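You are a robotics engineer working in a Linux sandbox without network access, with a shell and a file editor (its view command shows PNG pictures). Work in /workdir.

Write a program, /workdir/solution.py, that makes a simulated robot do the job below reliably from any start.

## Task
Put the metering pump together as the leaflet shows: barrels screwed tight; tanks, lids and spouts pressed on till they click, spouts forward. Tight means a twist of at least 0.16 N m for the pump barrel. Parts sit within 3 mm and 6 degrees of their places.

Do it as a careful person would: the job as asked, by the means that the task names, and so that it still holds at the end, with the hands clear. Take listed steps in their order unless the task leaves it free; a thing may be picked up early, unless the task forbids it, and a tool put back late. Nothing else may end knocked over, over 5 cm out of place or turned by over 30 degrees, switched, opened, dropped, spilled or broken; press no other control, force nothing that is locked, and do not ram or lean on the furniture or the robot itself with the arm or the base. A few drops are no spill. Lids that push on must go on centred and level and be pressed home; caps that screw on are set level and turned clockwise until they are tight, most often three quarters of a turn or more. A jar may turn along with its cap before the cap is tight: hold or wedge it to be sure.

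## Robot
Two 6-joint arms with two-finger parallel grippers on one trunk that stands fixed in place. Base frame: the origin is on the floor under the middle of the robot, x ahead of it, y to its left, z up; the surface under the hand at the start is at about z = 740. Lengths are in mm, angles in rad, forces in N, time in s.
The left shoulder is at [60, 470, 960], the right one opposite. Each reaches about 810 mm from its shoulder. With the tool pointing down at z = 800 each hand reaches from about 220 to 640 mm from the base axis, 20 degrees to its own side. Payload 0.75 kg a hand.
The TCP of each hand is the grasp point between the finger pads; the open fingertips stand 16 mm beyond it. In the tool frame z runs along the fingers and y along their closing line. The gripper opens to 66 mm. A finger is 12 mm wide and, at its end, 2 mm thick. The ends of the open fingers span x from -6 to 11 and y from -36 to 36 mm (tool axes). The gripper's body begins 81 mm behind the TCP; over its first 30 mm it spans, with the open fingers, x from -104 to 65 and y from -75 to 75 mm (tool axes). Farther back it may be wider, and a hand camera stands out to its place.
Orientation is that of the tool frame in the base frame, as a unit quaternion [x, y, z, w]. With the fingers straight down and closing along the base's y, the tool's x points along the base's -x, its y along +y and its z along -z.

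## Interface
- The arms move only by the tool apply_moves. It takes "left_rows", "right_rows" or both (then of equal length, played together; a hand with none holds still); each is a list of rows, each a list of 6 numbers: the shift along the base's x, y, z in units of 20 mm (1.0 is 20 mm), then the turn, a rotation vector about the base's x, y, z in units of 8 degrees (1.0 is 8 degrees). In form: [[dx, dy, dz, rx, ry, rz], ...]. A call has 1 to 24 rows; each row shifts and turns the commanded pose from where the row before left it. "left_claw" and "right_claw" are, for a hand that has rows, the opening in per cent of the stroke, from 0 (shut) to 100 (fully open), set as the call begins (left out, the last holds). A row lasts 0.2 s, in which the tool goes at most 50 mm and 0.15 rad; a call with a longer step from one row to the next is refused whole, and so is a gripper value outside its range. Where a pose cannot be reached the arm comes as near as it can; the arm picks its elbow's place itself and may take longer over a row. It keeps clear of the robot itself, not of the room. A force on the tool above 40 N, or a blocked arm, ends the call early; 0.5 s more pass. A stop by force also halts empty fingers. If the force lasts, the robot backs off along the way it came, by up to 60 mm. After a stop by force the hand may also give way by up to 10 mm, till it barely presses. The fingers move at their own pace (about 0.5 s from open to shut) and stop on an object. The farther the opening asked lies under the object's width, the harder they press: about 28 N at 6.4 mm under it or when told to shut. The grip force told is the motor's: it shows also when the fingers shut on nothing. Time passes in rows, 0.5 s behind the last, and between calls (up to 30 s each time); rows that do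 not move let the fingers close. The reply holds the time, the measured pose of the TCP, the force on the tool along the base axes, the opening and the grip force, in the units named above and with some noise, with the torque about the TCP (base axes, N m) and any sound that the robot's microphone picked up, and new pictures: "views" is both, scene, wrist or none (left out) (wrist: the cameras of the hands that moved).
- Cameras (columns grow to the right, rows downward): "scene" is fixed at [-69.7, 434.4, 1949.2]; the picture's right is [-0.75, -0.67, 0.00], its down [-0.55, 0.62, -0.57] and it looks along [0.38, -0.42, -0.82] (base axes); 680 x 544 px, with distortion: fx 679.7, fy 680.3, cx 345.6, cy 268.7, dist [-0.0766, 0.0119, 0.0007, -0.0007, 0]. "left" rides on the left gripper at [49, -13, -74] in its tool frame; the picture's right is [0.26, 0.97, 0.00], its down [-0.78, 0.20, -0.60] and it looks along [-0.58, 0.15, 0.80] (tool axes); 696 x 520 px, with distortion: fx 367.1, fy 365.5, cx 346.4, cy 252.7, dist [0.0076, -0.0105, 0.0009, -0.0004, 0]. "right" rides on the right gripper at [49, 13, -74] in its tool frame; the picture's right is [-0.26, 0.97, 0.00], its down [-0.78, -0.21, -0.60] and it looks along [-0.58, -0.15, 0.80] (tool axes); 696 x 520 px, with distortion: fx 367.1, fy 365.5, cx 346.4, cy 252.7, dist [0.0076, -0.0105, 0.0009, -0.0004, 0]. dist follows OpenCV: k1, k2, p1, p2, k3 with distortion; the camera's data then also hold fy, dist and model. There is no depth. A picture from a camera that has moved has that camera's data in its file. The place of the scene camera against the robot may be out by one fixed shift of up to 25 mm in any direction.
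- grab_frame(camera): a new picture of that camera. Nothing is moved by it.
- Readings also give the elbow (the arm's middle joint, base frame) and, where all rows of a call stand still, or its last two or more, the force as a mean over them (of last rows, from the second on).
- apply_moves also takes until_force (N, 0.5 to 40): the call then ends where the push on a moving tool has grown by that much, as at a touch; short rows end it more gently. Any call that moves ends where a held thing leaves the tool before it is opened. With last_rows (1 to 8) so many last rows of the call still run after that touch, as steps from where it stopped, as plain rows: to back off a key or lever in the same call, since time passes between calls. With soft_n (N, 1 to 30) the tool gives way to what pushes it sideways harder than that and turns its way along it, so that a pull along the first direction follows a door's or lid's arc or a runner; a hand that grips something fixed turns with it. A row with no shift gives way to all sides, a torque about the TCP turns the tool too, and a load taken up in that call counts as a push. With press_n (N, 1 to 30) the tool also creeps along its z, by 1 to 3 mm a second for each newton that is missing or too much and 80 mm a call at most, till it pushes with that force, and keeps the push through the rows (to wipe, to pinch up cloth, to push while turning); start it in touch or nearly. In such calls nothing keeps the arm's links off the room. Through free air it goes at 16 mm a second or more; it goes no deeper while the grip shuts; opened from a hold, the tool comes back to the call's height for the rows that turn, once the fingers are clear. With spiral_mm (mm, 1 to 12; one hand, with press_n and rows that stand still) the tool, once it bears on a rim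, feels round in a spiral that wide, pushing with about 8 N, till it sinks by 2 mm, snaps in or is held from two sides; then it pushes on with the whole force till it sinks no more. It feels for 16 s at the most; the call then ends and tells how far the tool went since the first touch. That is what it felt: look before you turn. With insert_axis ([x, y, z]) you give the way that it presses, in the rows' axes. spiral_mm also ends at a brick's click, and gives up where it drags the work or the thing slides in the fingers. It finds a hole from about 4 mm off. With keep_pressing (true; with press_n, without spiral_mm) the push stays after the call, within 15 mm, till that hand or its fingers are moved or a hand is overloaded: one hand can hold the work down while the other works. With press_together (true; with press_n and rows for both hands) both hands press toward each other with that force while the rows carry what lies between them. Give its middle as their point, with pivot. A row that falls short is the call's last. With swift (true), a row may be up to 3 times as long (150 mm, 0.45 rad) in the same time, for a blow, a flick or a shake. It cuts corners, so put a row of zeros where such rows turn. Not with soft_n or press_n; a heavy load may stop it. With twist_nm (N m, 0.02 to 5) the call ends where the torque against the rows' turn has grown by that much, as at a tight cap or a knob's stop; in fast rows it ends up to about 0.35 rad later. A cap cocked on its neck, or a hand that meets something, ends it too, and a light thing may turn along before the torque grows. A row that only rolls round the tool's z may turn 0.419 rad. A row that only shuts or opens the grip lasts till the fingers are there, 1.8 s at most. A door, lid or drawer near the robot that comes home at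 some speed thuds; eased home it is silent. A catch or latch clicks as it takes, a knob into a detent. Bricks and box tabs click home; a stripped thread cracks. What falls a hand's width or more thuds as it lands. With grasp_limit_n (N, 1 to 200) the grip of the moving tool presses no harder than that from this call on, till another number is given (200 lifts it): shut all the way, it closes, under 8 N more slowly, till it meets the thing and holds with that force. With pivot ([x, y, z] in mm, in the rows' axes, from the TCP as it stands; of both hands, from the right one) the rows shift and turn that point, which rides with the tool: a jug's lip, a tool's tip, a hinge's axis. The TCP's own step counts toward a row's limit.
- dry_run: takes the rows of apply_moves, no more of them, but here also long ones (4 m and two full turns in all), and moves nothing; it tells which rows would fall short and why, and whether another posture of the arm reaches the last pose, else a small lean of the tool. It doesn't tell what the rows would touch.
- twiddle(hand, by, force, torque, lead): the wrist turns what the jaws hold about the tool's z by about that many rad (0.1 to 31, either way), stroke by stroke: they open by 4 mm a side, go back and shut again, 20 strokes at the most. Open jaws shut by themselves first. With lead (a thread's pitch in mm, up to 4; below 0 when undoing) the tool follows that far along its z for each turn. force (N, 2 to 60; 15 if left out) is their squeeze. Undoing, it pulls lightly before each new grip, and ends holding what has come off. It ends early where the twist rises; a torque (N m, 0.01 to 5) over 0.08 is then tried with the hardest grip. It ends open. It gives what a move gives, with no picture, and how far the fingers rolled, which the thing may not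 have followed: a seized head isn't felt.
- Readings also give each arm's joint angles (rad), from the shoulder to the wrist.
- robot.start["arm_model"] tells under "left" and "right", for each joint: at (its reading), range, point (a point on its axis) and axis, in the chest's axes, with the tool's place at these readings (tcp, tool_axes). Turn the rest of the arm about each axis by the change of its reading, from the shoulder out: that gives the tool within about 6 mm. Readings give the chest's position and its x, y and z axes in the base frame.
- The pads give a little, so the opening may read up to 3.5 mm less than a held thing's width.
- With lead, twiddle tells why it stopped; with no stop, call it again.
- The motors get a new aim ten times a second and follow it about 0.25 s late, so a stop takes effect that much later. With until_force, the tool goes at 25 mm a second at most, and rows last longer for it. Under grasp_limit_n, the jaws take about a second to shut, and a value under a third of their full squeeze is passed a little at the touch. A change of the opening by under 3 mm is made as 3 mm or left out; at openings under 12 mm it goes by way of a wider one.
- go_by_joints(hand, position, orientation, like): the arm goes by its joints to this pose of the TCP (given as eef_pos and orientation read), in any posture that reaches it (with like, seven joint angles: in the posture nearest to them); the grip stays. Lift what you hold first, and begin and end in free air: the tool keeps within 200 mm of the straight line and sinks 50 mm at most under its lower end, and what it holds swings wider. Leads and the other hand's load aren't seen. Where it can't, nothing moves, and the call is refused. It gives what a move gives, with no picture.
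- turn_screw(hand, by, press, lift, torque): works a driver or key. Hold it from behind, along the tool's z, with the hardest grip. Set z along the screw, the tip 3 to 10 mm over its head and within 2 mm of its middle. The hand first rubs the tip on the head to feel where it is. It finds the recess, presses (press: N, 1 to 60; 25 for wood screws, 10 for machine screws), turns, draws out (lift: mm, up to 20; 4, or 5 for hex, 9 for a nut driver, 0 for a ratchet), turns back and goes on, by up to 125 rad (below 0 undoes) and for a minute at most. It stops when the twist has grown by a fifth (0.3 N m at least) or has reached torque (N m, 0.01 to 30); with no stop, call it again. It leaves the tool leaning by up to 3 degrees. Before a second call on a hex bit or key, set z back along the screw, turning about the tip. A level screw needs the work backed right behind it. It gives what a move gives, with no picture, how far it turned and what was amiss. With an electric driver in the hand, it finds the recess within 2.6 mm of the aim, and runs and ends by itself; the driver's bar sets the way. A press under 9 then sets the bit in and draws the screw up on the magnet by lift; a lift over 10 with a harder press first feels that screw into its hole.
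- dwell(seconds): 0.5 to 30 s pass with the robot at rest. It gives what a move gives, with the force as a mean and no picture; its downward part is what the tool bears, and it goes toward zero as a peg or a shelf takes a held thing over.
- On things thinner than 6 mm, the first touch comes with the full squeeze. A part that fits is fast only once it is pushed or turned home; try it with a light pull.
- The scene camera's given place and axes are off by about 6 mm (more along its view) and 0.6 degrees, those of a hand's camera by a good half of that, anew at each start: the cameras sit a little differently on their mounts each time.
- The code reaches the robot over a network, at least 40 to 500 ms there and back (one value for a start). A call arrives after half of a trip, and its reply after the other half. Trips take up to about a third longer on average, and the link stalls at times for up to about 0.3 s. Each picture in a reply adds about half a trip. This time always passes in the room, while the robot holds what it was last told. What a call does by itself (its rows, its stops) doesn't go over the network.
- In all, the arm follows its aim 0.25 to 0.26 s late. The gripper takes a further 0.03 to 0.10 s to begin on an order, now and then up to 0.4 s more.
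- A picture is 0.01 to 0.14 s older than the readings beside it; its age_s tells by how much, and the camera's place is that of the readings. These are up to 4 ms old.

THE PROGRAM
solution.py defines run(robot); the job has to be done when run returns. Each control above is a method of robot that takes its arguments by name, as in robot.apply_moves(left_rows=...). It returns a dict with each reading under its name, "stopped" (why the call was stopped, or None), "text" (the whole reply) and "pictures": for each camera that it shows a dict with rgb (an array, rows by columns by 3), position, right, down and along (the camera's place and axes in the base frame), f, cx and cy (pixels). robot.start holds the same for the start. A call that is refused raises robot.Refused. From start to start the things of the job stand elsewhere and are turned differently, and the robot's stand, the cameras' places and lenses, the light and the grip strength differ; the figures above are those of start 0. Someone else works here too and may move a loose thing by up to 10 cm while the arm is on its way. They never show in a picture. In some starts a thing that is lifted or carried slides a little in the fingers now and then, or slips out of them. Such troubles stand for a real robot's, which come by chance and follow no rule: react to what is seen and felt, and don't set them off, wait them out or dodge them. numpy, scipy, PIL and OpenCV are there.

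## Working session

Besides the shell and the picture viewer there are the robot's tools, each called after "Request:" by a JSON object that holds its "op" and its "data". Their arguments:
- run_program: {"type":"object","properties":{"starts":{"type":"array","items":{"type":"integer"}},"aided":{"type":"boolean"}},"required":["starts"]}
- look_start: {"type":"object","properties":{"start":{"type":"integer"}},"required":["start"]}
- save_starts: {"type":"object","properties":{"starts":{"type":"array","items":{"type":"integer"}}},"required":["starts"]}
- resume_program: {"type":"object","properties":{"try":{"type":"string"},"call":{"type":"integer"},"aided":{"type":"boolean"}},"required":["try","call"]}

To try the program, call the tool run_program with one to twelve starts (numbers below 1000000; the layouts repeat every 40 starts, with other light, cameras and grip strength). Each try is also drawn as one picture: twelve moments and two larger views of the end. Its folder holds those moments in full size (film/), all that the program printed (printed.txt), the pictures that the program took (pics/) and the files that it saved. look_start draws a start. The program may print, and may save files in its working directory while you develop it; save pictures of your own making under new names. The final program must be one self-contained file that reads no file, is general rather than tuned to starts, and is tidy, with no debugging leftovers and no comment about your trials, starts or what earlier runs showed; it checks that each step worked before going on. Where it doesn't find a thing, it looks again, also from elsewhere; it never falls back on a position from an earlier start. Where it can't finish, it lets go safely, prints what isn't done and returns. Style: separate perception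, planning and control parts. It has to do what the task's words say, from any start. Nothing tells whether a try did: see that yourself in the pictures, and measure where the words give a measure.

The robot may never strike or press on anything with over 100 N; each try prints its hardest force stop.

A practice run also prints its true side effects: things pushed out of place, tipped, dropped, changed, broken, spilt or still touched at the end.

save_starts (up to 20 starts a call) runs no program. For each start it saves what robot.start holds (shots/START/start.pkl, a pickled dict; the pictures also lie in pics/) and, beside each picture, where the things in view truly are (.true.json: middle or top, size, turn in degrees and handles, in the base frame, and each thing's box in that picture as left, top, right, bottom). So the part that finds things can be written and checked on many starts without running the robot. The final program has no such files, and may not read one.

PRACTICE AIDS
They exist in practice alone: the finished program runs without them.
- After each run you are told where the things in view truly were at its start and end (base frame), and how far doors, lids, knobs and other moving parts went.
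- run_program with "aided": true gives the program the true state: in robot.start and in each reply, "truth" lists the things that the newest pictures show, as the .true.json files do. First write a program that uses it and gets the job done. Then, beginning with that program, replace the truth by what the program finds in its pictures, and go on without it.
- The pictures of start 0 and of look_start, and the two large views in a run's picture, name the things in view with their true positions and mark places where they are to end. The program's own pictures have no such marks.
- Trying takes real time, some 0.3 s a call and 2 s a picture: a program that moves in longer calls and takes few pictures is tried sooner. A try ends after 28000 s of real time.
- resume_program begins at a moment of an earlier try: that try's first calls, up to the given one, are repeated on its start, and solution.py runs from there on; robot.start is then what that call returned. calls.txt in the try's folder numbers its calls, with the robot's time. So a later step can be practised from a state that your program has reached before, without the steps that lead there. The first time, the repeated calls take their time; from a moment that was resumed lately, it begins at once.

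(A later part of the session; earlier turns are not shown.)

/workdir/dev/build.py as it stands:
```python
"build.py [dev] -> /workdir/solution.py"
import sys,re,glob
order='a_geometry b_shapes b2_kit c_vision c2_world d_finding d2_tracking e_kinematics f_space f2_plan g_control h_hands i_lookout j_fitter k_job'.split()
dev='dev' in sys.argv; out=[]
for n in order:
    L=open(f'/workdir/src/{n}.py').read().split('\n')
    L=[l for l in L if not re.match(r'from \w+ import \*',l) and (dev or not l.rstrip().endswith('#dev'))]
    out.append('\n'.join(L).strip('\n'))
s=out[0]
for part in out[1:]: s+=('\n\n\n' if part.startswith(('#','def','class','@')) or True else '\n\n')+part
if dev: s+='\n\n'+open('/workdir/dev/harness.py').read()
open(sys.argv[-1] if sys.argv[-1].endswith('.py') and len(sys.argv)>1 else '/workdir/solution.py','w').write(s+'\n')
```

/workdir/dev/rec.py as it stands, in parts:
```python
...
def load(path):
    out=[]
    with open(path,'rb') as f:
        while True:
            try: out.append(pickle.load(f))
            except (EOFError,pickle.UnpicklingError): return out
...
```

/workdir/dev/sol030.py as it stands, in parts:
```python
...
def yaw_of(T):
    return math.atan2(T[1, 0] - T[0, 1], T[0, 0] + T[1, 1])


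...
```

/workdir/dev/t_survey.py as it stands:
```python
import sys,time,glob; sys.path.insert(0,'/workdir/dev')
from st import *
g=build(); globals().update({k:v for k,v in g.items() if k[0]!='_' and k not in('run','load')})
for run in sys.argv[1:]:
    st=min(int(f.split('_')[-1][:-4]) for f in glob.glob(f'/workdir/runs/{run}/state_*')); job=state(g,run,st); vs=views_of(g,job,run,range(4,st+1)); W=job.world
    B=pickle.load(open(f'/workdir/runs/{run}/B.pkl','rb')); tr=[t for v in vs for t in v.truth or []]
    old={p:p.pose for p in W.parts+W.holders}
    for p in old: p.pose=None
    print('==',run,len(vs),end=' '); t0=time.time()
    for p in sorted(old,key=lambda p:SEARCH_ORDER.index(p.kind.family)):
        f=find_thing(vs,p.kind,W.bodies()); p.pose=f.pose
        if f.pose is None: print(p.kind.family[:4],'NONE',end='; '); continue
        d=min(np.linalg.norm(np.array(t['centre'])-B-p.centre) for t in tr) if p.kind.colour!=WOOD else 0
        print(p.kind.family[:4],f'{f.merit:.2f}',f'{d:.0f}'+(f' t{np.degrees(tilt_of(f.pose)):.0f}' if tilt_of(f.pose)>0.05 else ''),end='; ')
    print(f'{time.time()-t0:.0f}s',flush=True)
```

```bash
cd /workdir; cat src/j_fitter.py
```

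```text
from i_lookout import *
# =============================================================================================
# Control: fitting parts
# =============================================================================================

SEEK = ((0, 0), (0, 0), (1, 0), (-1, 0), (0, 0.9), (0, -0.9), (2, 0), (-2, 0), (1.2, 1.5), (-1.2, -1.5))    # mm
STROKE_STEP, MOST_STROKES = math.radians(10), 50
TIGHT_TORQUE = 0.13         # N m at the wrist's last joint; a barrel that runs free takes less
SPOUT_PLAY = math.radians(4)


@dataclass
class Socket:
    where: object           # gives the part's pose when it is home, from the newest poses of the supports
    supports: list          # parts that make the socket; none if the base does
    entry: float
    catch: float


class Fitter:
    """Brings the held part home in its socket, or sets it down."""

    def __init__(self, hands, world):
        self.hands, self.world = hands, world

    @property
    def arm(self):
        return self.hands.arm

    def _height(self, goal):
        return self.hands.held_pose[2, 3] - goal[2, 3]

    def _tool_over(self, goal, shift):
        return shifted(goal, shift) @ self.hands.grasp.tool

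    def leave(self, visit):
        """Leaves the held part at a station."""
        part, side, world = self.hands.part, visit.station.side, self.world
        kind = part.kind
        if side is None:
            return self._set_down(part, visit)
        spin = pose(R=rot_z(yaw_of(visit.pose) - yaw_of(world.seat(kind, side))))
        socket = Socket(lambda: world.seat(kind, side) @ spin, world.supports(kind, side), kind.entry, kind.catch)
        self._insert(visit, socket)
        self.fasten(socket.where(), side)

    def fasten(self, goal, side):
        """Screws or presses home the held part, which stands in its socket, and checks that it has stayed there."""
        part = self.hands.part
        if not (self._screw(goal) if part.kind.family == "barrel" else self._push_home(goal)):
            raise Trouble(f"the {part.kind.name} did not go home")
        part.side = side
        if part.kind.family != "barrel":
            self._ease()
        self.hands.let_go()
        part.pose = goal
        if part.kind is SPOUT:
            self._check_spout(part)
        elif part.kind.family in RESTING:
            self._check_seated(part)

    def _set_down(self, part, visit):
        hands, arm = self.hands, self.arm
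        hands.travel(arm, arm.kinematics.solve(shifted(visit.tool, Z * 32)))
        self._watch(visit)
        arm.glide(self._tool_over(visit.pose, Z * 12))
        arm.glide(self._tool_over(visit.pose, Z * 5), step=3)
        self._lower(visit.pose, 0)
        self._ease()
        hands.let_go()
        if tilt_of(part.pose) > 0.1 or abs(part.pose[2, 3] - visit.pose[2, 3]) > 6:
            part.lose()     # it may have rolled or tipped over

    def _watch(self, visit):
        view = self.hands.watch()
        change = difference(self.hands.grasp.tool, visit.grasp.tool)
        if np.linalg.norm(change[3:]) > 0.1 or np.linalg.norm(change[:3]) > 6:
            raise Trouble(f"the {self.hands.part.kind.name} has slid in the fingers")
        return view

    def _locate(self, view, socket, doubt):
        """Sees where the socket is, as this arm has it."""
        world, held = self.world, [(self.hands.part.kind.shape, self.hands.held_pose)]
        start = world.base if doubt < 1 else pose(world.base[:3, 3] * [1, 1, 0], rot_z(yaw_of(world.base)))
        base = fit_base(view, start, world.bodies()[1:] + held, doubt)
        if base is None:
            world.base_astray = True
            raise Trouble("the pump base is no longer where it was")
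        world.move_base(base)
        for support in socket.supports:
            wobble = doubt if support.kind.family == "piston" else 0.5
            fit, _ = refit(view, support, world.bodies(support) + held, [wobble, wobble, 0.3], wobble / 1.5)
            if fit.share > 0.3:
                support.pose = fit.pose

    def _insert(self, visit, socket):
        """Looks at a socket from aside and from above, then finds it with the part's foot."""
        hands, arm, world = self.hands, self.arm, self.world
        lift = Z * visit.station.lift
        supports = [support.body for support in socket.supports] or world.bodies()[:1]
        aside = socket_viewpoint(arm.kinematics, arm.view, shifted(visit.tool, lift), arm.opening, hands.load, supports,
                                 world.bodies(), move(visit.pose, Z * socket.entry))
        trace('   aside', (aside - visit.tool)[:3, 3]) #dev
        hands.travel(arm, arm.kinematics.solve(aside))
        self._locate(self._watch(visit), socket, 1.5)
        hover = self._tool_over(socket.where(), lift)
        arm.glide(shifted(hover, Z * max(aside[2, 3] - hover[2, 3], 10)), step=15)
        arm.glide(hover)
        self._locate(self._watch(visit), socket, 0.6)
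        if lift[2] > socket.entry + 20:
            arm.settle(self._tool_over(socket.where(), lift), hands.hold[:3, 3], 1.2)
        out = unit(-arm.tool[:3, 0] * [1, 1, 0])
        for ahead, across in SEEK:
            goal, arm.heard = socket.where(), ""
            start = self._tool_over(goal, Z * (socket.entry + 2.5) + ahead * out + across * np.cross(Z, out))
            arm.glide(start, step=5)
            arm.settle(start, hands.hold[:3, 3], 0.4)
            height = self._lower(goal, socket.entry)
            if height < max((socket.entry + socket.catch) / 2 + 0.4, socket.entry - 5):
                return
            self._locate(view := self._watch(visit), socket, 0.6)
            if abs(self._height(socket.where()) - socket.entry) < 2.5:
                hands.measure_hold(view, socket.where()[2, 3] + socket.entry, 0.4)
            trace('   missed', (hands.held_pose - socket.where())[:3, 3]) #dev
            arm.glide(shifted(arm.tool, Z * 5), step=5)
        raise Trouble(f"the {hands.part.kind.name} did not go in")

    def _lower(self, goal, entry):
        """Lowers the held part till something bears it; gives its height over the goal."""
        arm, wanted = self.arm, self._height(goal)
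        while wanted > -10:
            step = 5 if 9 < wanted < entry - 6 else 2
            arm.advance(-Z * step)
            wanted -= step
            lag = self._height(goal) - wanted
            trace(f'    lower {wanted:.1f}', (self.hands.held_pose - goal)[:3, 3], arm.force, arm.heard) #dev
            if lag > 6.5 or (lag > 2.5 and arm.force[2] > 6):
                break
        self.hands.check_grip()
        return self._height(goal)

    def _press(self, goal, limit, done):
        """Presses down harder and harder, up to a force, till something is done."""
        arm = self.arm
        tool = arm.kinematics.tool(arm.wanted)
        for force in range(4, 48, 4):
            if done() or arm.force[2] > limit or self._height(goal) < -5:
                break
            arm.press(tool, -Z * force)
            trace(f'    press {force}', (self.hands.held_pose - goal)[:3, 3], arm.force, arm.heard) #dev
        else:
            force = 44
        for way in (X, Y, -X, -Y, 0 * Z):
            if done():
                break
            arm.press(shifted(tool, 2 * way), -Z * max(force - 8, 0))
            trace(f'    wiggle', (self.hands.held_pose - goal)[:3, 3], arm.force, arm.heard) #dev

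    def _ease(self):
        self.arm.press(self.arm.tool, -Z * 2)

    def _push_home(self, goal):
        """Gives whether the held part has clicked or, if it has no catch, has sunk to its place."""
        rests = self.hands.part.kind.family in RESTING

        def home():
            return self._height(goal) < 2 if rests else "snap" in self.arm.heard

        with contextlib.suppress(Trouble):
            self._press(goal, 18 if rests else 29, home)
        return home()

    def _swing(self, goal, grasp):
        """The least and the greatest turn of the hand about the barrel at which it can hold it."""
        kinematics, space, ends = self.arm.kinematics, Space(self.world.bodies()), []
        for way in (-1, 1):
            turn, last = 0.0, kinematics.solve(goal @ grasp.tool)
            while abs(turn) < 2.0:
                tool = goal @ pose(R=rot_z(turn + way * STROKE_STEP / 2)) @ grasp.tool
                q = kinematics.solve(np.array([tool, shifted(tool, 6 * Z)]))
                planned = way < 0 and -turn < LEAST_SWING
                if not (in_range(q, RESERVE / 2).all() and np.abs(q - last).max() < 0.4
                        and (planned or straightness(q).max() < 0.35)
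                        and np.isfinite(crowding_cost(kinematics, space, [(tool, grasp.opening)]))):
                    break
                turn, last = turn + way * STROKE_STEP / 2, q[0]
            ends.append(turn)
        return ends

    def _turning(self, goal, height, end):
        """Postures for the hand to turn about a barrel that stands at a height, from where it is."""
        now = self.arm.kinematics.tool(self.arm.wanted) @ self.hands.hold
        start = wrap(yaw_of(now) - yaw_of(goal))
        turns = np.linspace(start, end, int(abs(end - start) / STROKE_STEP + 1.5) + 1)[1:]
        poses = shifted(goal, Z * max(height, 0)) @ np.array([pose(R=rot_z(turn)) for turn in turns])
        return self.arm.kinematics.solve(poses @ self.hands.grasp.tool)

    def _stroke(self, goal, height, start, end):
        """Turns the held barrel clockwise. Gives its new height by the thread, and whether it would not turn on."""
        arm = self.arm
        while start > end + 0.01:
            turn = min(start - end, (3 if height > 0.3 else 2) * STROKE_STEP)
            start, height = start - turn, height - THREAD_PITCH * turn / (2 * math.pi)
            try:
                arm.follow(self._turning(goal, height, start), push=-Z * 3 * (height > 4), touching=True, rest=0)
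            except Trouble:
                trace('    stroke stopped', arm.force) #dev
                break
            torque = -arm.tool[:3, 2] @ arm.kinematics.shoulder[:3, :3] @ arm.torque
            trace(f'    turn {(4.7 - height) * 240:.0f} torque {torque:.2f}', (self.hands.held_pose - goal)[:3, 3], arm.force, arm.opening, arm.heard) #dev
            if torque > TIGHT_TORQUE and height < 1.5:
                return height, True
        return height, False

    def _grip_anew(self, goal, height, turn):
        """Takes the open hand round a barrel and shuts it; gives whether it holds the barrel again."""
        arm, grasp = self.arm, self.hands.grasp
        try:
            way = self._turning(goal, height, turn)
            arm.follow(way)
            tool = arm.kinematics.tool(way[-1])
            if np.linalg.norm((tool - arm.tool)[:3, 3]) > 2.2:
                arm.settle(tool, grasp.pads, 1.5)
            trace('    regrip', difference(arm.tool, tool) * [1, 1, 1, 57, 57, 57]) #dev
            arm.set_opening(0)
        except Trouble:
            trace('    regrip stopped', arm.force) #dev
            return False
        return abs(arm.opening - grasp.width) < 4

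    def _screw(self, goal):
        """Turns a barrel clockwise, stroke by stroke; gives whether it twice did not turn on and stands on the plate."""
        hands, arm, kind = self.hands, self.arm, self.hands.part.kind
        height, turn, stalls, holding = min(self._height(goal) + 1.5, kind.catch), 0.0, 0, True
        low, high = self._swing(goal, hands.grasp)
        for _ in range(MOST_STROKES):
            if holding:
                height, stalled = self._stroke(goal, height, turn, low)
                stalls += stalled
            arm.set_opening(hands.grasp.opening)
            if stalls > 1 or height < -1.2 or not holding:
                seen = Part(kind, shifted(goal, Z * max(height, 0)))
                fit, merit = refit(arm.look(), seen, self.world.bodies(), [1, 1, 3], 0.7)
                if merit is not None and merit < 0.15 and not holding:
                    return False
                height, stalls = fit.pose[2, 3] - goal[2, 3], 0
                if holding and height < 1.6:
                    return True
            if hands.grasp is not hands.planned:
                hands.grasp = hands.planned
                low, high = self._swing(goal, hands.grasp)
            high = high if holding else max(high - STROKE_STEP, 0)
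            turn = min(high, low + 1.0) if stalls else high
            holding = self._grip_anew(goal, height, turn)
        return False

    def _check_seated(self, part):
        fit, merit = refit(self.arm.look(), part, self.world.bodies(part), 2, 2)
        if (merit is None or merit < 0.25) and (view := self.hands.look_at(self.arm, part.centre, 220, 0, 25)):
            fit, merit = refit(view, part, self.world.bodies(part), 2, 2)
        if merit is not None and (merit < 0.12 or merit > 0.3 and np.linalg.norm((fit.pose - part.pose)[:3, 3]) > 3.5):
            part.lose()
            raise Trouble(f"the {part.kind.name} did not stay in its place")

    def _check_spout(self, part):
        views = [self.arm.look()] + [view for turn, pitch in ((0, -25), (-40, 0), (40, 0))
                                     if (view := self.hands.look_at(self.arm, part.centre, 230, turn, pitch))]
        fit = fit_turn(views, part, self.world.bodies(part))
        turn = difference(fit.pose, part.pose)[5]
        trace('   spout turn', round(math.degrees(turn), 1), round(fit.share, 2), round(fit.found), len(views)) #dev
        if fit.share > 0.35 and abs(turn) > SPOUT_PLAY:
            part.pose, part.side = part.pose @ pose(R=rot_z(turn)), None
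            raise Trouble("the spout does not point forward")
```

```bash
cd /workdir; cat src/k_job.py; cat src/i_lookout.py
```

```text
from j_fitter import *
# =============================================================================================
# The job
# =============================================================================================

MOST_LEGS, MOST_SETBACKS, MOST_DEAD_ENDS, TRIES_WITH_ONE_GRASP = 140, 35, 7, 4


class Job:
    def __init__(self, robot):
        self.world = World()
        self.hands = Hands(robot, self.world)
        self.lookout = Lookout(robot, self.hands, self.world)
        self.fitter = Fitter(self.hands, self.world)
        self.goal, self.tries, self.visit = None, 0, None

    def assemble(self):
        """Works through the leaflet, one leg of one part's way at a time."""
        self.lookout.survey()
        setbacks, dead_ends, troubled = 0, 0, False
        for _ in range(MOST_LEGS):
            trace('leg') #dev
            try:
                if troubled:
                    troubled = False
                    self.hands.get_clear()
                self._take_stock()
                if not self.world.open_steps():
                    return self.lookout.check_pump()
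                if self.hands.part:
                    self._put_down()
                else:
                    self._pick_up()
                dead_ends = 0
            except Trouble as trouble:
                print(f"Setback: {trouble}.")
                trace('TROUBLE', trouble) #dev
                setbacks, troubled = setbacks + 1, True
                if self.visit:
                    self.visit.arm.failed.append(self.visit.tool)
                else:
                    dead_ends += 1
                if setbacks > MOST_SETBACKS or dead_ends > MOST_DEAD_ENDS:
                    raise

    def _take_stock(self):
        self.visit = None
        if self.world.base_astray:
            self.lookout.find_base_again()
        for arm in self.hands.arms:
            while arm.pops:
                self.world.loosen(arm.pops.pop()[:3, 3])

    def _choose(self):
        """The part to move next and its way. The seat that is harder to reach is filled first."""
        world, arms = self.world, self.hands.arms
        tasks = world.open_steps()[0]
        self.lookout.find_missing([part for part in world.parts if part.last is not None
                                   or any(part.kind is kind for kind, _ in tasks)])
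        middle = np.mean([arm.kinematics.shoulder[1, 3] for arm in arms]) - world.base[1, 3]
        first = -1 if tasks[0][0] is SPOUT or middle < 0 else 1
        kind, side = min(tasks, key=lambda task: -first * task[1])
        parts = [part for part in world.loose_parts() if part.kind is kind]
        if not parts:
            raise Trouble(f"the {kind.name} was not found")
        parts = [part for part in parts if np.linalg.norm((part.pose - world.seat(kind, side))[:3, 3]) < 15] or parts
        seat = seat_station(world, parts[0], side)
        options = [(part, way) for part in parts if (way := plan_way(arms, world, part, seat))]
        options = options or [option for part in parts if (option := plan_room(arms, world, part, seat))]
        if not options:
            for part in parts:
                part.lose()
            raise Trouble(f"the {kind.name} cannot be brought to its place")
        return min(options, key=lambda option: option[1].cost)

    def _pick_up(self):
        part, way = self._choose()
        trace('=====', part.kind.name, way.visits[-1].station.side, round(way.cost, 1), [(v.arm.hand, round(math.degrees(math.atan2(-v.grasp.tool[2, 0], -v.grasp.tool[2, 2]))), v.grasp.width, v.pose[:3, 3].astype(int).tolist()) for v in way.visits]) #dev
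        self.goal, self.tries = way.visits[-1].station, 0
        self.visit = way.visits[0]
        self.lookout.inspect(part, self.visit)
        if not self.world.in_thread(part.kind, part.pose):
            return self.hands.take(part, self.visit)
        seat = way.visits[-1]
        self.hands.grip(part, replace(seat, pose=pose(part.pose[:3, 3], seat.pose[:3, :3])))
        self.fitter.fasten(seat.pose, seat.station.side)

    def _put_down(self):
        """Leaves the held part at its goal or on the way there; at any rest if that has failed too often."""
        hands, world, way = self.hands, self.world, None
        held = hands.arm, hands.grasp
        self.tries += 1
        if self.goal and self.tries <= TRIES_WITH_ONE_GRASP:
            goal = self.goal if self.goal.side is None else seat_station(world, hands.part, self.goal.side)
            way = plan_way(hands.arms, world, hands.part, goal, held)
        way = way or plan_rest(hands.arms, world, hands.part, hands.held_pose[:3, 3], held)
        if not way:
            raise Trouble(f"there is no place within reach for the {hands.part.kind.name}")
        trace('  --> ', way.visits[1].station.side, way.visits[1].pose[:3, 3], round(way.cost, 1)) #dev
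        self.visit = way.visits[1]
        self.fitter.leave(self.visit)

    def finish(self):
        """Sets down what is still held, takes the hands away and tells what is not done."""
        self.goal = None
        for _ in range(4):
            try:
                self.hands.get_clear()
                if self.hands.part:
                    self._put_down()
                self.hands.park()
                break
            except Trouble as trouble:
                print(f"Setback: {trouble}.")
        missing = [kind.name for step in self.world.open_steps() for kind, _ in step]
        print(f"Not mounted: {', '.join(missing)}." if missing else "The metering pump is assembled.")


def run(robot):
    job = Job(robot)
    trace('job', job) #dev
    try:
        job.assemble()
    except Trouble as trouble:
        print(f"Giving up: {trouble}.")
    finally:
        job.finish()
from h_hands import *
# =============================================================================================
# Control: looking around
# =============================================================================================

TABLE_HEIGHT = 740.0
BASE_VIEWS = ((360, 0, 15), (300, -75, 10), (300, 75, 10), (270, 0, 40), (300, 35, -15), (230, -35, 25),
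              (330, 45, 30), (330, -45, 30), (260, 0, 10))      # distance, turn, pitch
SEARCH_ORDER = ("tank", "lid", "barrel", "rack", "piston", "yoke", "spout", "strainer", "peg")
CLEARLY = 0.55      # merit of a find that needs no nearer look


class Lookout:
    """Takes the cameras where they have to be to find the base and the parts."""

    def __init__(self, robot, hands, world):
        self.robot, self.hands, self.world = robot, hands, world
        self.searches = 0

    def survey(self):
        """Finds the base, calibrates both arms on it, and finds the leaflet and the parts."""
        world, views = self.world, []
        self._anchor_world()
        for arm in self.hands.arms:
            views += self._calibrate(arm) + self._scan(arm, 0)
        leaflet = search_leaflet(views)
        trace('  leaflet', round(leaflet.share, 2), leaflet.pose[:3, 3]) #dev
        if leaflet.share > 0.3:
            world.leaflet = LEAFLET, leaflet.pose
        holders = [Part(RACK), Part(PEG), Part(PEG)]
        for part in sorted(world.parts + holders, key=lambda part: SEARCH_ORDER.index(part.kind.family)):
            if self._find(part, views) and part in holders:
                world.holders.append(part)
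        self.find_missing(world.parts)

    def _find(self, part, views):
        """Looks for a part in some views. Where it is not made out well, nearer views are added to them."""
        places = []
        while True:
            find = find_thing(views, part.kind, self.world.bodies(part), part.last is not None)
            part.pose = find.pose
            if part.pose is None:
                return False
            if find.merit > CLEARLY or part.kind.colour == WOOD or len(places) > 2 \
                    or any(np.linalg.norm(part.centre - place) < 25 for place in places):
                return True
            places.append(part.centre)
            views += self._around(part.centre, 0, 240)

    def _overviews(self):
        """Views in the robot's frame that may show the base."""
        pictures, arms = self.robot.start["pictures"], self.hands.arms
        for arm in arms:
            arm.follow(sweep(arm.q, arm.parked))
        for picture in (self.robot.grab_frame(camera="scene")["pictures"]["scene"], *pictures.values()):
            yield View(picture, camera_pose(picture), Lighting())
        for arm, y in itertools.product(arms, (150, 0)):
            arm.follow(sweep(arm.q, arm.kinematics.solve(pose([330, math.copysign(y, arm.origin[1]), 1020], DOWN))))
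            view = arm.look()
            arm.follow(sweep(arm.q, arm.parked))
            yield view

    def _anchor_world(self):
        for view in self._overviews():
            score, base = search_base(view, TABLE_HEIGHT - TABLE_TOP + PLATE_TOP, np.array([480, 0]), 330,
                                      np.radians(np.arange(-180, 180, 6)))
            trace('  overview', round(score, 2), base[:3, 3], yaw_of(base)) #dev
            if score > 0.55:
                for arm in self.hands.arms:
                    arm.kinematics = Kinematics(inverse(base) @ arm.kinematics.shoulder, arm.kinematics.mount)
                return
        raise Trouble("the pump base was not found")

    def _calibrate(self, arm):
        """Shows the base to an arm's camera from several sides; gives the views."""
        kinematics, shots = arm.kinematics, []
        for distance, turn, pitch in BASE_VIEWS:
            view = len(kinematics.sightings) < 6 and self.hands.look_at(arm, PLATE_TOP * Z, distance, turn, pitch)
            if not view:
                continue
            shots.append((view, arm.q))
            guess = pose()
            if len(kinematics.sightings) < 4:
                guess = search_base(view, PLATE_TOP, np.zeros(2), 90, np.radians(np.arange(-12, 13, 3)))[1]
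            fit = fit_pose([view], BASE, guess, spread(30, 8), [(BOARD, guess)], (25, 16, 10, 6, 4, 3, 3))
            trace('  sighting', arm.hand, round(fit.share, 2), difference(fit.pose, pose()) * [1, 1, 1, 57, 57, 57]) #dev
            if fit.share > 0.6:
                kinematics.learn(arm.q, inverse(view.camera) @ fit.pose, fit.information)
        if len(kinematics.sightings) < 3:
            raise Trouble(f"the {arm.hand} camera did not make out the pump base")
        for view, q in shots:
            view.camera = kinematics.camera(q)
        return [view for view, _ in shots]

    def _scan(self, arm, turn):
        """Views of an arm's half of the board."""
        side = math.copysign(1, arm.origin[1])
        targets = ((-60, 180), (-60, 360), (40, 360), (40, 180), (170, 180), (170, 360))
        return [view for x, y in targets if (view := self.hands.look_at(arm, np.array([x, side * y, 20]), 340, turn, 5))]

    def _nearer_arm(self, point):
        return min(self.hands.arms, key=lambda arm: np.linalg.norm(arm.kinematics.shoulder[:3, 3] - point))

    def _around(self, point, turn, distance=320):
        """Views of one place from several sides."""
        arm = self._nearer_arm(point)
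        return [view for more, pitch in ((-55, 15), (0, 30), (0, -5), (55, 15))
                if (view := self.hands.look_at(arm, point * [1, 1, 0] + 20 * Z, distance, turn + more, pitch))]

    def find_missing(self, parts):
        """Looks for each of some parts whose place is not known: where it was, then all over the board."""
        for part in parts:
            if part.pose is not None:
                continue
            self.searches += 1
            turn = 20 * (self.searches % 3 - 1)
            if part.last is not None and self._find(part, self._around(part.last, turn)):
                continue
            for more in (40, -40):
                views = [view for arm in self.hands.arms for view in self._scan(arm, turn + more)]
                if self._find(part, views + self._around(0 * Z, turn + more)):
                    break

    def find_base_again(self):
        """For a base that has been moved."""
        for view in self._around(self.world.base[:3, 3], 0):
            score, guess = search_base(view, PLATE_TOP, self.world.base[:2, 3], 130, np.radians(np.arange(-45, 46, 3)))
            fit = fit_pose([view], BASE, guess, spread([8, 8, 1], [0.2, 0.2, 4]), [(BOARD, pose())], (16, 10, 6, 4, 3))
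            if fit.share > 0.5:
                self.world.move_base(fit.pose)
                self.world.base_astray = False
                return

    def inspect(self, part, visit):
        """Makes sure, from above, that a part and its neighbours are still in their places."""
        arm, R = visit.arm, visit.tool[:3, :3]
        out = part.centre - arm.kinematics.shoulder[:3, 3]
        turn = wrap(math.atan2(-R[1, 0], -R[0, 0]) - math.atan2(out[1], out[0]))
        view = self.hands.look_at(arm, part.centre, 250, math.degrees(turn), 10)
        for other in self.world.loose_parts(part.centre, 200) if view else []:
            if not other.found_again and self._astray(view, other, [4, 4, 1], 7):
                other.lose()
                raise Trouble(f"the {other.kind.name} is no longer where it was")

    def check_pump(self):
        """Makes sure that the outer parts are still on; one that does not show there is looked for on the board."""
        hands, world = self.hands, self.world
        views = [view for arm in hands.arms if (view := hands.look_at(arm, move(world.base, [-10, 0, 90]), 260, 0, 25))]
        for part in world.parts:
            if part.kind.family in ("lid", "yoke", "spout") and all(self._astray(view, part, 2, 5) for view in views):
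                around = [view for arm in hands.arms for view in self._scan(arm, 0)] + self._around(0 * Z, 0)
                if (fallen := find_thing(around, part.kind, world.bodies(), True).pose) is not None:
                    part.pose, part.side = fallen, None
                    raise Trouble(f"the {part.kind.name} has come off")

    def _astray(self, view, part, doubt, limit):
        """Whether a view shows that a part has left its place."""
        fit, merit = refit(view, part, self.world.bodies(part), doubt, [1, 1, 3])
        away = np.linalg.norm((fit.pose - part.pose)[:3, 3])
        return merit is not None and (merit < 0.14 or away > limit and merit > 0.4)
```

```bash
cd /workdir; grep -n "TROUBLE\|=====" runs/030_start44/log.txt | head -60; grep -n "LEAST_SWING" src/*.py
```

```text
37:[99] ===== red barrel -1 0.2 [('right', 20, 28.5, [128, -302, -1]), ('right', 20, 28.5, [-18, -45, 30])]
54:[115] TROUBLE the red barrel slipped out of the fingers
58:[124] ===== red barrel -1 0.8 [('left', 30, 28.5, [49, -145, 0]), ('left', 30, 28.5, [-18, -45, 30])]
132:[223] ===== blue barrel 1 13.1 [('left', 110, 32.5, [222, 191, 7]), ('left', 110, 32.5, [55, 339, 18]), ('left', 50, 32.5, [55, 339, 18]), ('left', 50, 32.5, [-18, 45, 29])]
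151:[258] ===== blue barrel 1 4.7 [('left', 55, 32.5, [53, 339, 17]), ('left', 55, 32.5, [171, 288, 0]), ('left', 0, 32.5, [171, 288, 0]), ('left', 0, 32.5, [-18, 45, 29])]
331:[582] TROUBLE the blue barrel did not go home
333:[584] ===== blue barrel 1 0.0 [('left', 0, 32.5, [-18, 45, 33]), ('left', 0, 32.5, [-17, 44, 29])]
381:[660] ===== strainer -1 1.0 [('right', 30, 12, [158, -357, 0]), ('right', 30, 12, [52, -45, 29])]
419:[702] ===== strainer 1 2.0 [('right', 0, 12, [120, -365, 0]), ('right', 0, 12, [-117, -128, 0]), ('left', 0, 12, [-117, -128, 0]), ('left', 0, 12, [51, 44, 29])]
431:[719] TROUBLE the strainer slipped out of the fingers
436:[736] ===== strainer 1 2.0 [('right', 0, 12, [57, -266, 0]), ('right', 0, 12, [-117, -96, 0]), ('left', 0, 12, [-117, -96, 0]), ('left', 0, 12, [51, 44, 29])]
455:[758] ===== strainer 1 0.0 [('left', 0, 12, [-117, -97, 0]), ('left', 0, 12, [51, 44, 29])]
489:[796] ===== hardener tank -1 0.5 [('right', 35, 44, [180, -163, 0]), ('right', 35, 44, [52, -44, 29])]
528:[842] ===== resin tank 1 0.0 [('left', 0, 56, [-34, 173, 0]), ('left', 0, 56, [52, 44, 29])]
569:[887] ===== red lid -1 1.6 [('right', 50, 45.6, [210, -299, -3]), ('right', 50, 45.6, [52, -44, 118])]
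601:[924] ===== blue lid 1 0.7 [('left', 0, 57.6, [121, 246, 0]), ('left', 0, 57.6, [52, 45, 119])]
632:[955] ===== red piston -1 0.7 [('right', 20, 12, [-64, -259, 0]), ('right', 20, 12, [-17, -44, 40])]
648:[977] TROUBLE the red piston slipped out of the fingers
653:[994] ===== red piston -1 5.3 [('left', -70, 12, [-75, -104, 6]), ('left', -70, 12, [-17, -44, 40])]
700:[1044] ===== blue piston 1 0.6 [('left', 20, 12, [-64, -199, 0]), ('left', 20, 12, [-18, 45, 40])]
742:[1091] ===== yoke 0 0.0 [('left', 0, 34, [93, 381, -1]), ('left', 0, 34, [-17, 0, 114])]
779:[1127] ===== spout -1 2.5 [('left', -30, 20, [-16, 241, 0]), ('left', -30, 20, [-67, -20, 29])]
815:[1171] ===== spout 1 5.6 [('left', 35, 20, [-19, 386, 0]), ('left', 35, 20, [-67, 20, 29])]
827:[1190] TROUBLE the spout slipped out of the fingers
834:[1277] TROUBLE the spout was not found
840:[1365] TROUBLE the spout was not found
845:[1444] TROUBLE the spout was not found
851:[1530] TROUBLE the spout was not found
857:[1618] TROUBLE the spout was not found
862:[1697] TROUBLE the spout was not found
868:[1783] TROUBLE the spout was not found
874:[1871] TROUBLE the spout was not found
879:[1950] TROUBLE the spout was not found
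885:[2036] TROUBLE the spout was not found
891:[2124] TROUBLE the spout was not found
896:[2203] TROUBLE the spout was not found
902:[2289] TROUBLE the spout was not found
908:[2377] TROUBLE the spout was not found
913:[2456] TROUBLE the spout was not found
919:[2542] TROUBLE the spout was not found
925:[2630] TROUBLE the spout was not found
930:[2709] TROUBLE the spout was not found
936:[2795] TROUBLE the spout was not found
942:[2883] TROUBLE the spout was not found
947:[2962] TROUBLE the spout was not found
src/f2_plan.py:8:LEAST_SWING = math.radians(45)      # of a stroke that screws a barrel in
src/f2_plan.py:50:    return Station(same_poses(kind, seat), lift, LEAST_SWING * (kind.family == "barrel"), side=side)
src/j_fitter.py:181:                planned = way < 0 and -turn < LEAST_SWING
```

```bash
cd /workdir; python dev/build.py dev && (OMP_NUM_THREADS=1 timeout 500 python -u dev/t_survey.py 030_start47 030_start41 2>&1 | tail -5); cat dev/st.py
```

```text
== 030_start47 52 tank 0.72 1; tank 0.73 0; lid 0.95 1; lid 0.85 1; barr 0.80 1; barr 0.86 1; rack 0.83 0; pist 0.53 1; pist 0.62 0; yoke 0.74 3; spou 0.49 1; spou 0.57 2; stra 0.42 1; stra 0.40 1; peg 0.61 0; peg 0.58 0; 45s
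== 030_start41 44 tank 0.71 0; tank 0.72 1; lid 0.90 0; lid 0.96 1; barr 0.82 1; barr 0.91 1; rack 0.83 0; pist 0.57 1; pist 0.62 1; yoke 0.77 3; spou 0.59 1; spou 0.51 1; stra 0.49 0; stra 0.42 0; peg 0.89 0; peg 0.75 0; 45s
"load a saved job state with a dev build"
import sys,os,types,pickle,gzip
sys.path.insert(0,'/workdir/dev')
from rec import *
def build(path='/workdir/solution.py'):
    m=types.ModuleType('sol'); g=m.__dict__; sys.modules['sol']=m
    exec(compile(open(path).read(),path,'exec'),g); return g
def state(g,run,call,robot=None):
    return g['_load'](robot,f'/workdir/runs/{run}/state_{call}.pkl')
def views_of(g,job,run,ns,off=0):
    C=load(f'/workdir/runs/{run}/calls.pkl'); out=[]
    for n in ns:
        d=C[n-off][2]
        for h,p in decode(d)['pictures'].items():
            if h=='scene': continue
            arm=job.hands.arms[h=='right']; arm._read(d); v=g['View'](p,arm.kinematics.camera(arm.q),arm.lighting); v.hide_fingers(arm.tool,arm.opening); v.truth=d.get('truth'); out.append(v)
    return out
```

```bash
cd /workdir; python - <<'E'
s=open('dev/t_survey.py').read()
s=s.replace("""        print(p.kind.family[:4],f'{f.merit:.2f}',f'{d:.0f}'+""","""        if p.kind.family in('spout','yoke'):
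            t=min(tr,key=lambda t:np.linalg.norm(np.array(t['centre'])-B-p.centre)); ty=t.get('yaw',t.get('turn'))
            print(f'[yaw {np.degrees(yaw_of(f.pose)):.0f} true {ty}]',end='')
        print(p.kind.family[:4],f'{f.merit:.2f}',f'{d:.0f}'+""")
open('dev/t_survey.py','w').write(s)
E
python - <<'E'
import sys; sys.path.insert(0,'/workdir/dev')
from rec import *
C=load('/workdir/runs/030_start47/calls.pkl')
print(C[10][2].get('truth')[0])
E
sed -n 151,200p runs/030_start44/log.txt | cut -c1-200
```

```text
{'name': 'strainer', 'centre': [546.0, -376.0, 767.0], 'size': [12.0, 12.0, 34.0], 'yaw': -170.0, 'tilt': 0, 'foot_top_z': [750.0, 784.0]}
[258] ===== blue barrel 1 4.7 [('left', 55, 32.5, [53, 339, 17]), ('left', 55, 32.5, [171, 288, 0]), ('left', 0, 32.5, [171, 288, 0]), ('left', 0, 32.5, [-18, 45, 29])]
      t=642 real=809 cpu=100
[260]    refit resin tank 0.83 0.98 89 False [-0.31  0.26 -0.08  0.04 -0.04 -0.  ]
[260]    refit blue lid 0.88 0.9 56 True [-0.25  0.11 -0.2   0.15  0.07 -0.  ]
[260]    refit yoke 0.84 0.94 242 True [-0.57  0.08  1.28 -0.39  0.66  0.11]
[260]    refit spout 0.49 0.67 71 True [-0.2   0.16  0.07  0.04 -0.15  0.08]
[260]    refit spout 0.0 0.0 0 False [0. 0. 0. 0. 0. 0.]
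[264]    refit blue barrel 0.78 0.81 120 True [ 0.24 -0.46 -0.06  0.12  0.07  0.11]
[267]    reached [ 0.08 -0.85  0.03 -0.1   0.06 -0.22]
[269]    shut 31.2 32.5 28.5 [-0.09 -0.43 -0.31  0.09  0.01 -0.13]
[270]    standing 0.84 80 [ 0.07  0.14 -0.42 -0.98 -0.58  0.07]
[272]       TRUTH pump barrel [68, 316, 41] foot 17.0 tilt 92 yaw 24
[272]    held 0.87 83 [ 0.11 -0.25  0.3   0.08  0.05 -0.03] | moved 0.88 84 [ 0.11 -0.25  0.3   0.09  0.1  -0.03]
[272]   -->  1 [-18.2   45.24  29.91] 3.8
[272]    aside [64.01 20.68 34.5 ]
[275]       TRUTH pump barrel [46, 66, 93] foot 63.0 tilt 1 yaw 42
[275]    held 0.83 77 [ 0.2   0.44  0.25  0.28 -0.18  0.  ] | moved 0.85 78 [ 0.19  0.42  0.33 -0.17 -0.02 -0.06]
[275]    base 0.76 163 [-0.18 -0.18 -0.4  -0.04  0.09 -0.07]
[278]       TRUTH pump barrel [-19, 44, 79] foot 49.0 tilt 1 yaw 42
[278]    held 0.8 74 [ 0.14  0.33  0.3   0.26 -0.03  0.  ] | moved 0.79 74 [ 0.16  0.37  0.3   0.25 -0.05 -0.03]
[278]    base 0.9 160 [0.29 0.08 0.12 0.   0.   0.07]
[280]     settle [-0.65 -0.64 -0.04] [-0.03  0.16 -0.06]
[281]     settle [ 0.22 -0.23  0.38] [-0.02  0.02 -0.19]
[282]     lower 10.4 [ 0.28  0.05 10.96] [-8.5  3.9  2.3] 
[283]     lower 8.4 [ 0.93 -0.19  9.91] [-9.3  4.2  4. ] 
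[284]     lower 6.4 [ 1.07 -0.28  9.8 ] [-1.6  3.3  6.8] 
[285]       TRUTH pump barrel [-17, 44, 68] foot 39.0 tilt 1 yaw 42
[285]    held 0.79 69 [ 0.17  0.66  0.3   0.51 -0.11  0.  ] | moved 0.78 68 [ 0.22  0.78  0.28  0.58 -0.14  0.03]
[285]    base 0.85 172 [ 0.26 -0.08 -0.04 -0.   -0.05  0.05]
[285]    standing 0.76 67 [ 0.02  0.06 -0.01 -0.08  0.02  0.  ]
[285]    missed [0.92 0.07 9.85]
[288]     settle [-0.31 -1.54  0.84] [-0.1   0.01 -0.1 ]
[289]     settle [ 0.35  0.45 -0.08] [-0.01  0.02 -0.14]
[290]     settle [ 0.41 -0.61  0.03] [ 0.03 -0.05 -0.15]
[291]     settle [-0.01 -0.46  1.03] [-0.06 -0.16 -0.06]
[292]     settle [-0.83 -0.5   1.05] [-0.03 -0.12 -0.14]
[293]     settle [-0.08 -0.35 -0.17] [-0.01 -0.08 -0.11]
[294]     lower 9.8 [ 0.29 -0.28 10.8 ] [-4.7  2.   2.6] 
[295]     lower 7.8 [ 0.46 -0.37  9.93] [-6.2  3.7  5.4] 
[296]     lower 5.8 [ 0.58 -0.38  9.85] [-8.7  5.6  7.4] 
[297]    held 0.81 70 [ 0.09  0.28  0.11  0.28 -0.06  0.  ] | moved 0.81 70 [ 0.11  0.36  0.03  0.7  -0.2  -0.03]
[297]    base 0.87 173 [-0.07  0.02 -0.    0.01 -0.01  0.03]
[297]    standing 0.8 69 [ 0.    0.02 -0.04  0.13 -0.03 -0.  ]
[297]    missed [ 0.78 -0.09  9.79]
[300]     settle [ 0.46 -0.71  0.16] [-0.06  0.01 -0.08]
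[301]     settle [-0.16 -0.21  0.7 ] [ 0.05  0.06 -0.  ]
[302]     lower 10.7 [-0.53 -0.92 11.6 ] [-5.8  2.4  2.4] 
[303]     lower 8.7 [-0.59 -0.82 10.06] [-7.6  4.7  4.1] 
[304]     lower 6.7 [-0.16 -0.69  9.88] [-6.4  3.7  4.8] 
[305]     lower 4.7 [ 0.16 -1.1   9.4 ] [-10.    5.4   7.1] 
```

```bash
cd /workdir; (OMP_NUM_THREADS=1 timeout 560 python -u dev/t_survey.py 030_start47 030_start42 030_start43 030_start44 030_start48 2>&1 | tail -5) > /tmp/s1.txt & (OMP_NUM_THREADS=1 timeout 560 python -u dev/t_survey.py 030_start49 030_start55 029_start33 029_start38 029_start5 2>&1 | tail -5) > /tmp/s2.txt; wait; cat /tmp/s1.txt /tmp/s2.txt
```

```text
== 030_start47 52 tank 0.72 1; tank 0.73 0; lid 0.95 1; lid 0.85 1; barr 0.80 1; barr 0.86 1; rack 0.83 0; pist 0.53 1; pist 0.62 0; [yaw -164 true -74.0]yoke 0.74 3; [yaw 115 true 25.0]spou 0.49 1; [yaw 14 true -76.0]spou 0.57 2; stra 0.42 1; stra 0.40 1; peg 0.61 0; peg 0.58 0; 46s
== 030_start42 48 tank 0.72 0; tank 0.81 1; lid 0.82 0; lid 0.74 1; barr 0.89 1; barr 0.81 1; rack 0.79 0; pist 0.62 0; pist 0.61 0; [yaw 180 true -90.0]yoke 0.80 1; [yaw 0 true -90.0]spou 0.60 1; [yaw 127 true 37.0]spou 0.53 1; stra 0.59 1; stra 0.45 2; peg 0.80 0; 50s
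== 030_start43 44 tank 0.75 1; tank 0.83 1; lid 0.74 1; lid 0.97 1; barr 0.85 1; barr 0.88 2; rack 0.76 0; pist 0.62 1; pist 0.62 1; [yaw 175 true -95.0]yoke 0.66 2; [yaw -156 true 114.0]spou 0.59 1; [yaw -32 true -122.0]spou 0.45 1; stra 0.50 1; stra 0.50 1; peg 0.55 0; peg 0.54 0; 44s
== 030_start44 44 tank 0.81 0; tank 0.78 1; lid 0.65 1; lid 0.72 1 t28; barr 0.86 1 t91; barr 0.74 2; rack 0.77 0; pist 0.56 1; pist 0.58 1; [yaw -138 true -48.0]yoke 0.81 2; [yaw -18 true -108.0]spou 0.54 1; [yaw -172 true 98.0]spou 0.54 2; stra 0.41 1; stra 0.32 1; peg 0.78 0; peg 0.69 0; 63s
== 030_start48 44 tank 0.83 0; tank 0.72 1; lid 0.84 1; lid 0.87 1; barr 0.90 1; barr 0.85 1; rack 0.76 0; pist 0.52 1; pist 0.55 0; [yaw 77 true 167.0]yoke 0.80 2; [yaw -30 true -120.0]spou 0.50 2; [yaw -170 true 100.0]spou 0.61 1; stra 0.42 0; stra 0.39 1; peg 0.74 0; peg 0.65 0; 41s
== 030_start49 40 tank 0.72 1; tank 0.79 1; lid 0.87 1; lid 0.92 0; barr 0.83 0; barr 0.90 0; rack 0.77 0; pist 0.58 1; pist 0.65 1; [yaw -174 true -84.0]yoke 0.78 1; [yaw 0 true -90.0]spou 0.60 2; [yaw -82 true -172.0]spou 0.52 1; stra 0.69 1; stra 0.55 0; peg 0.70 0; 58s
== 030_start55 40 tank 0.61 1; tank 0.72 1; lid 0.82 1; lid 0.87 1; barr 0.86 0; barr 0.86 1; rack 0.76 0; pist 0.57 1; pist 0.62 1; [yaw 14 true 104.0]yoke 0.72 2; [yaw -96 true 173.0]spou 0.55 1; [yaw -115 true 155.0]spou 0.50 1; stra 0.53 2; stra 0.42 1; peg 0.64 0; peg 0.61 0; 44s
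== 029_start33 44 tank 0.70 1; tank 0.77 1; lid 0.83 0; lid 0.91 1; barr 0.89 0; barr 0.86 0; rack 0.70 0; pist 0.57 0; pist 0.62 0; [yaw -7 true -96.0]yoke 0.75 3; [yaw 45 true -45.0]spou 0.60 1; [yaw 1 true -89.0]spou 0.59 1; stra 0.44 1; stra 0.43 1; peg 0.74 0; peg 0.65 0; 65s
== 029_start38 44 tank 0.56 0; tank 0.77 0; lid 0.91 1; lid 0.94 1; barr 0.79 0; barr 0.81 0 t92; rack 0.80 0; pist 0.57 1; pist 0.65 1; [yaw -180 true -90.0]yoke 0.75 2; [yaw 90 true 0.0]spou 0.55 1; [yaw 170 true 80.0]spou 0.52 1; stra 0.56 1; stra 0.54 0; peg 0.69 0; peg 0.69 0; 54s
== 029_start5 48 tank 0.65 1; tank 0.59 2; lid 0.80 2; lid 0.90 2; barr 0.80 1; barr 0.82 1; rack 0.74 0; pist 0.52 1; pist 0.53 1; [yaw -109 true -19.0]yoke 0.80 2; [yaw 49 true -40.0]spou 0.55 1; [yaw -23 true -113.0]spou 0.44 3; stra 0.50 2; stra 0.43 1; peg 0.70 0; peg 0.69 0; 67s
```

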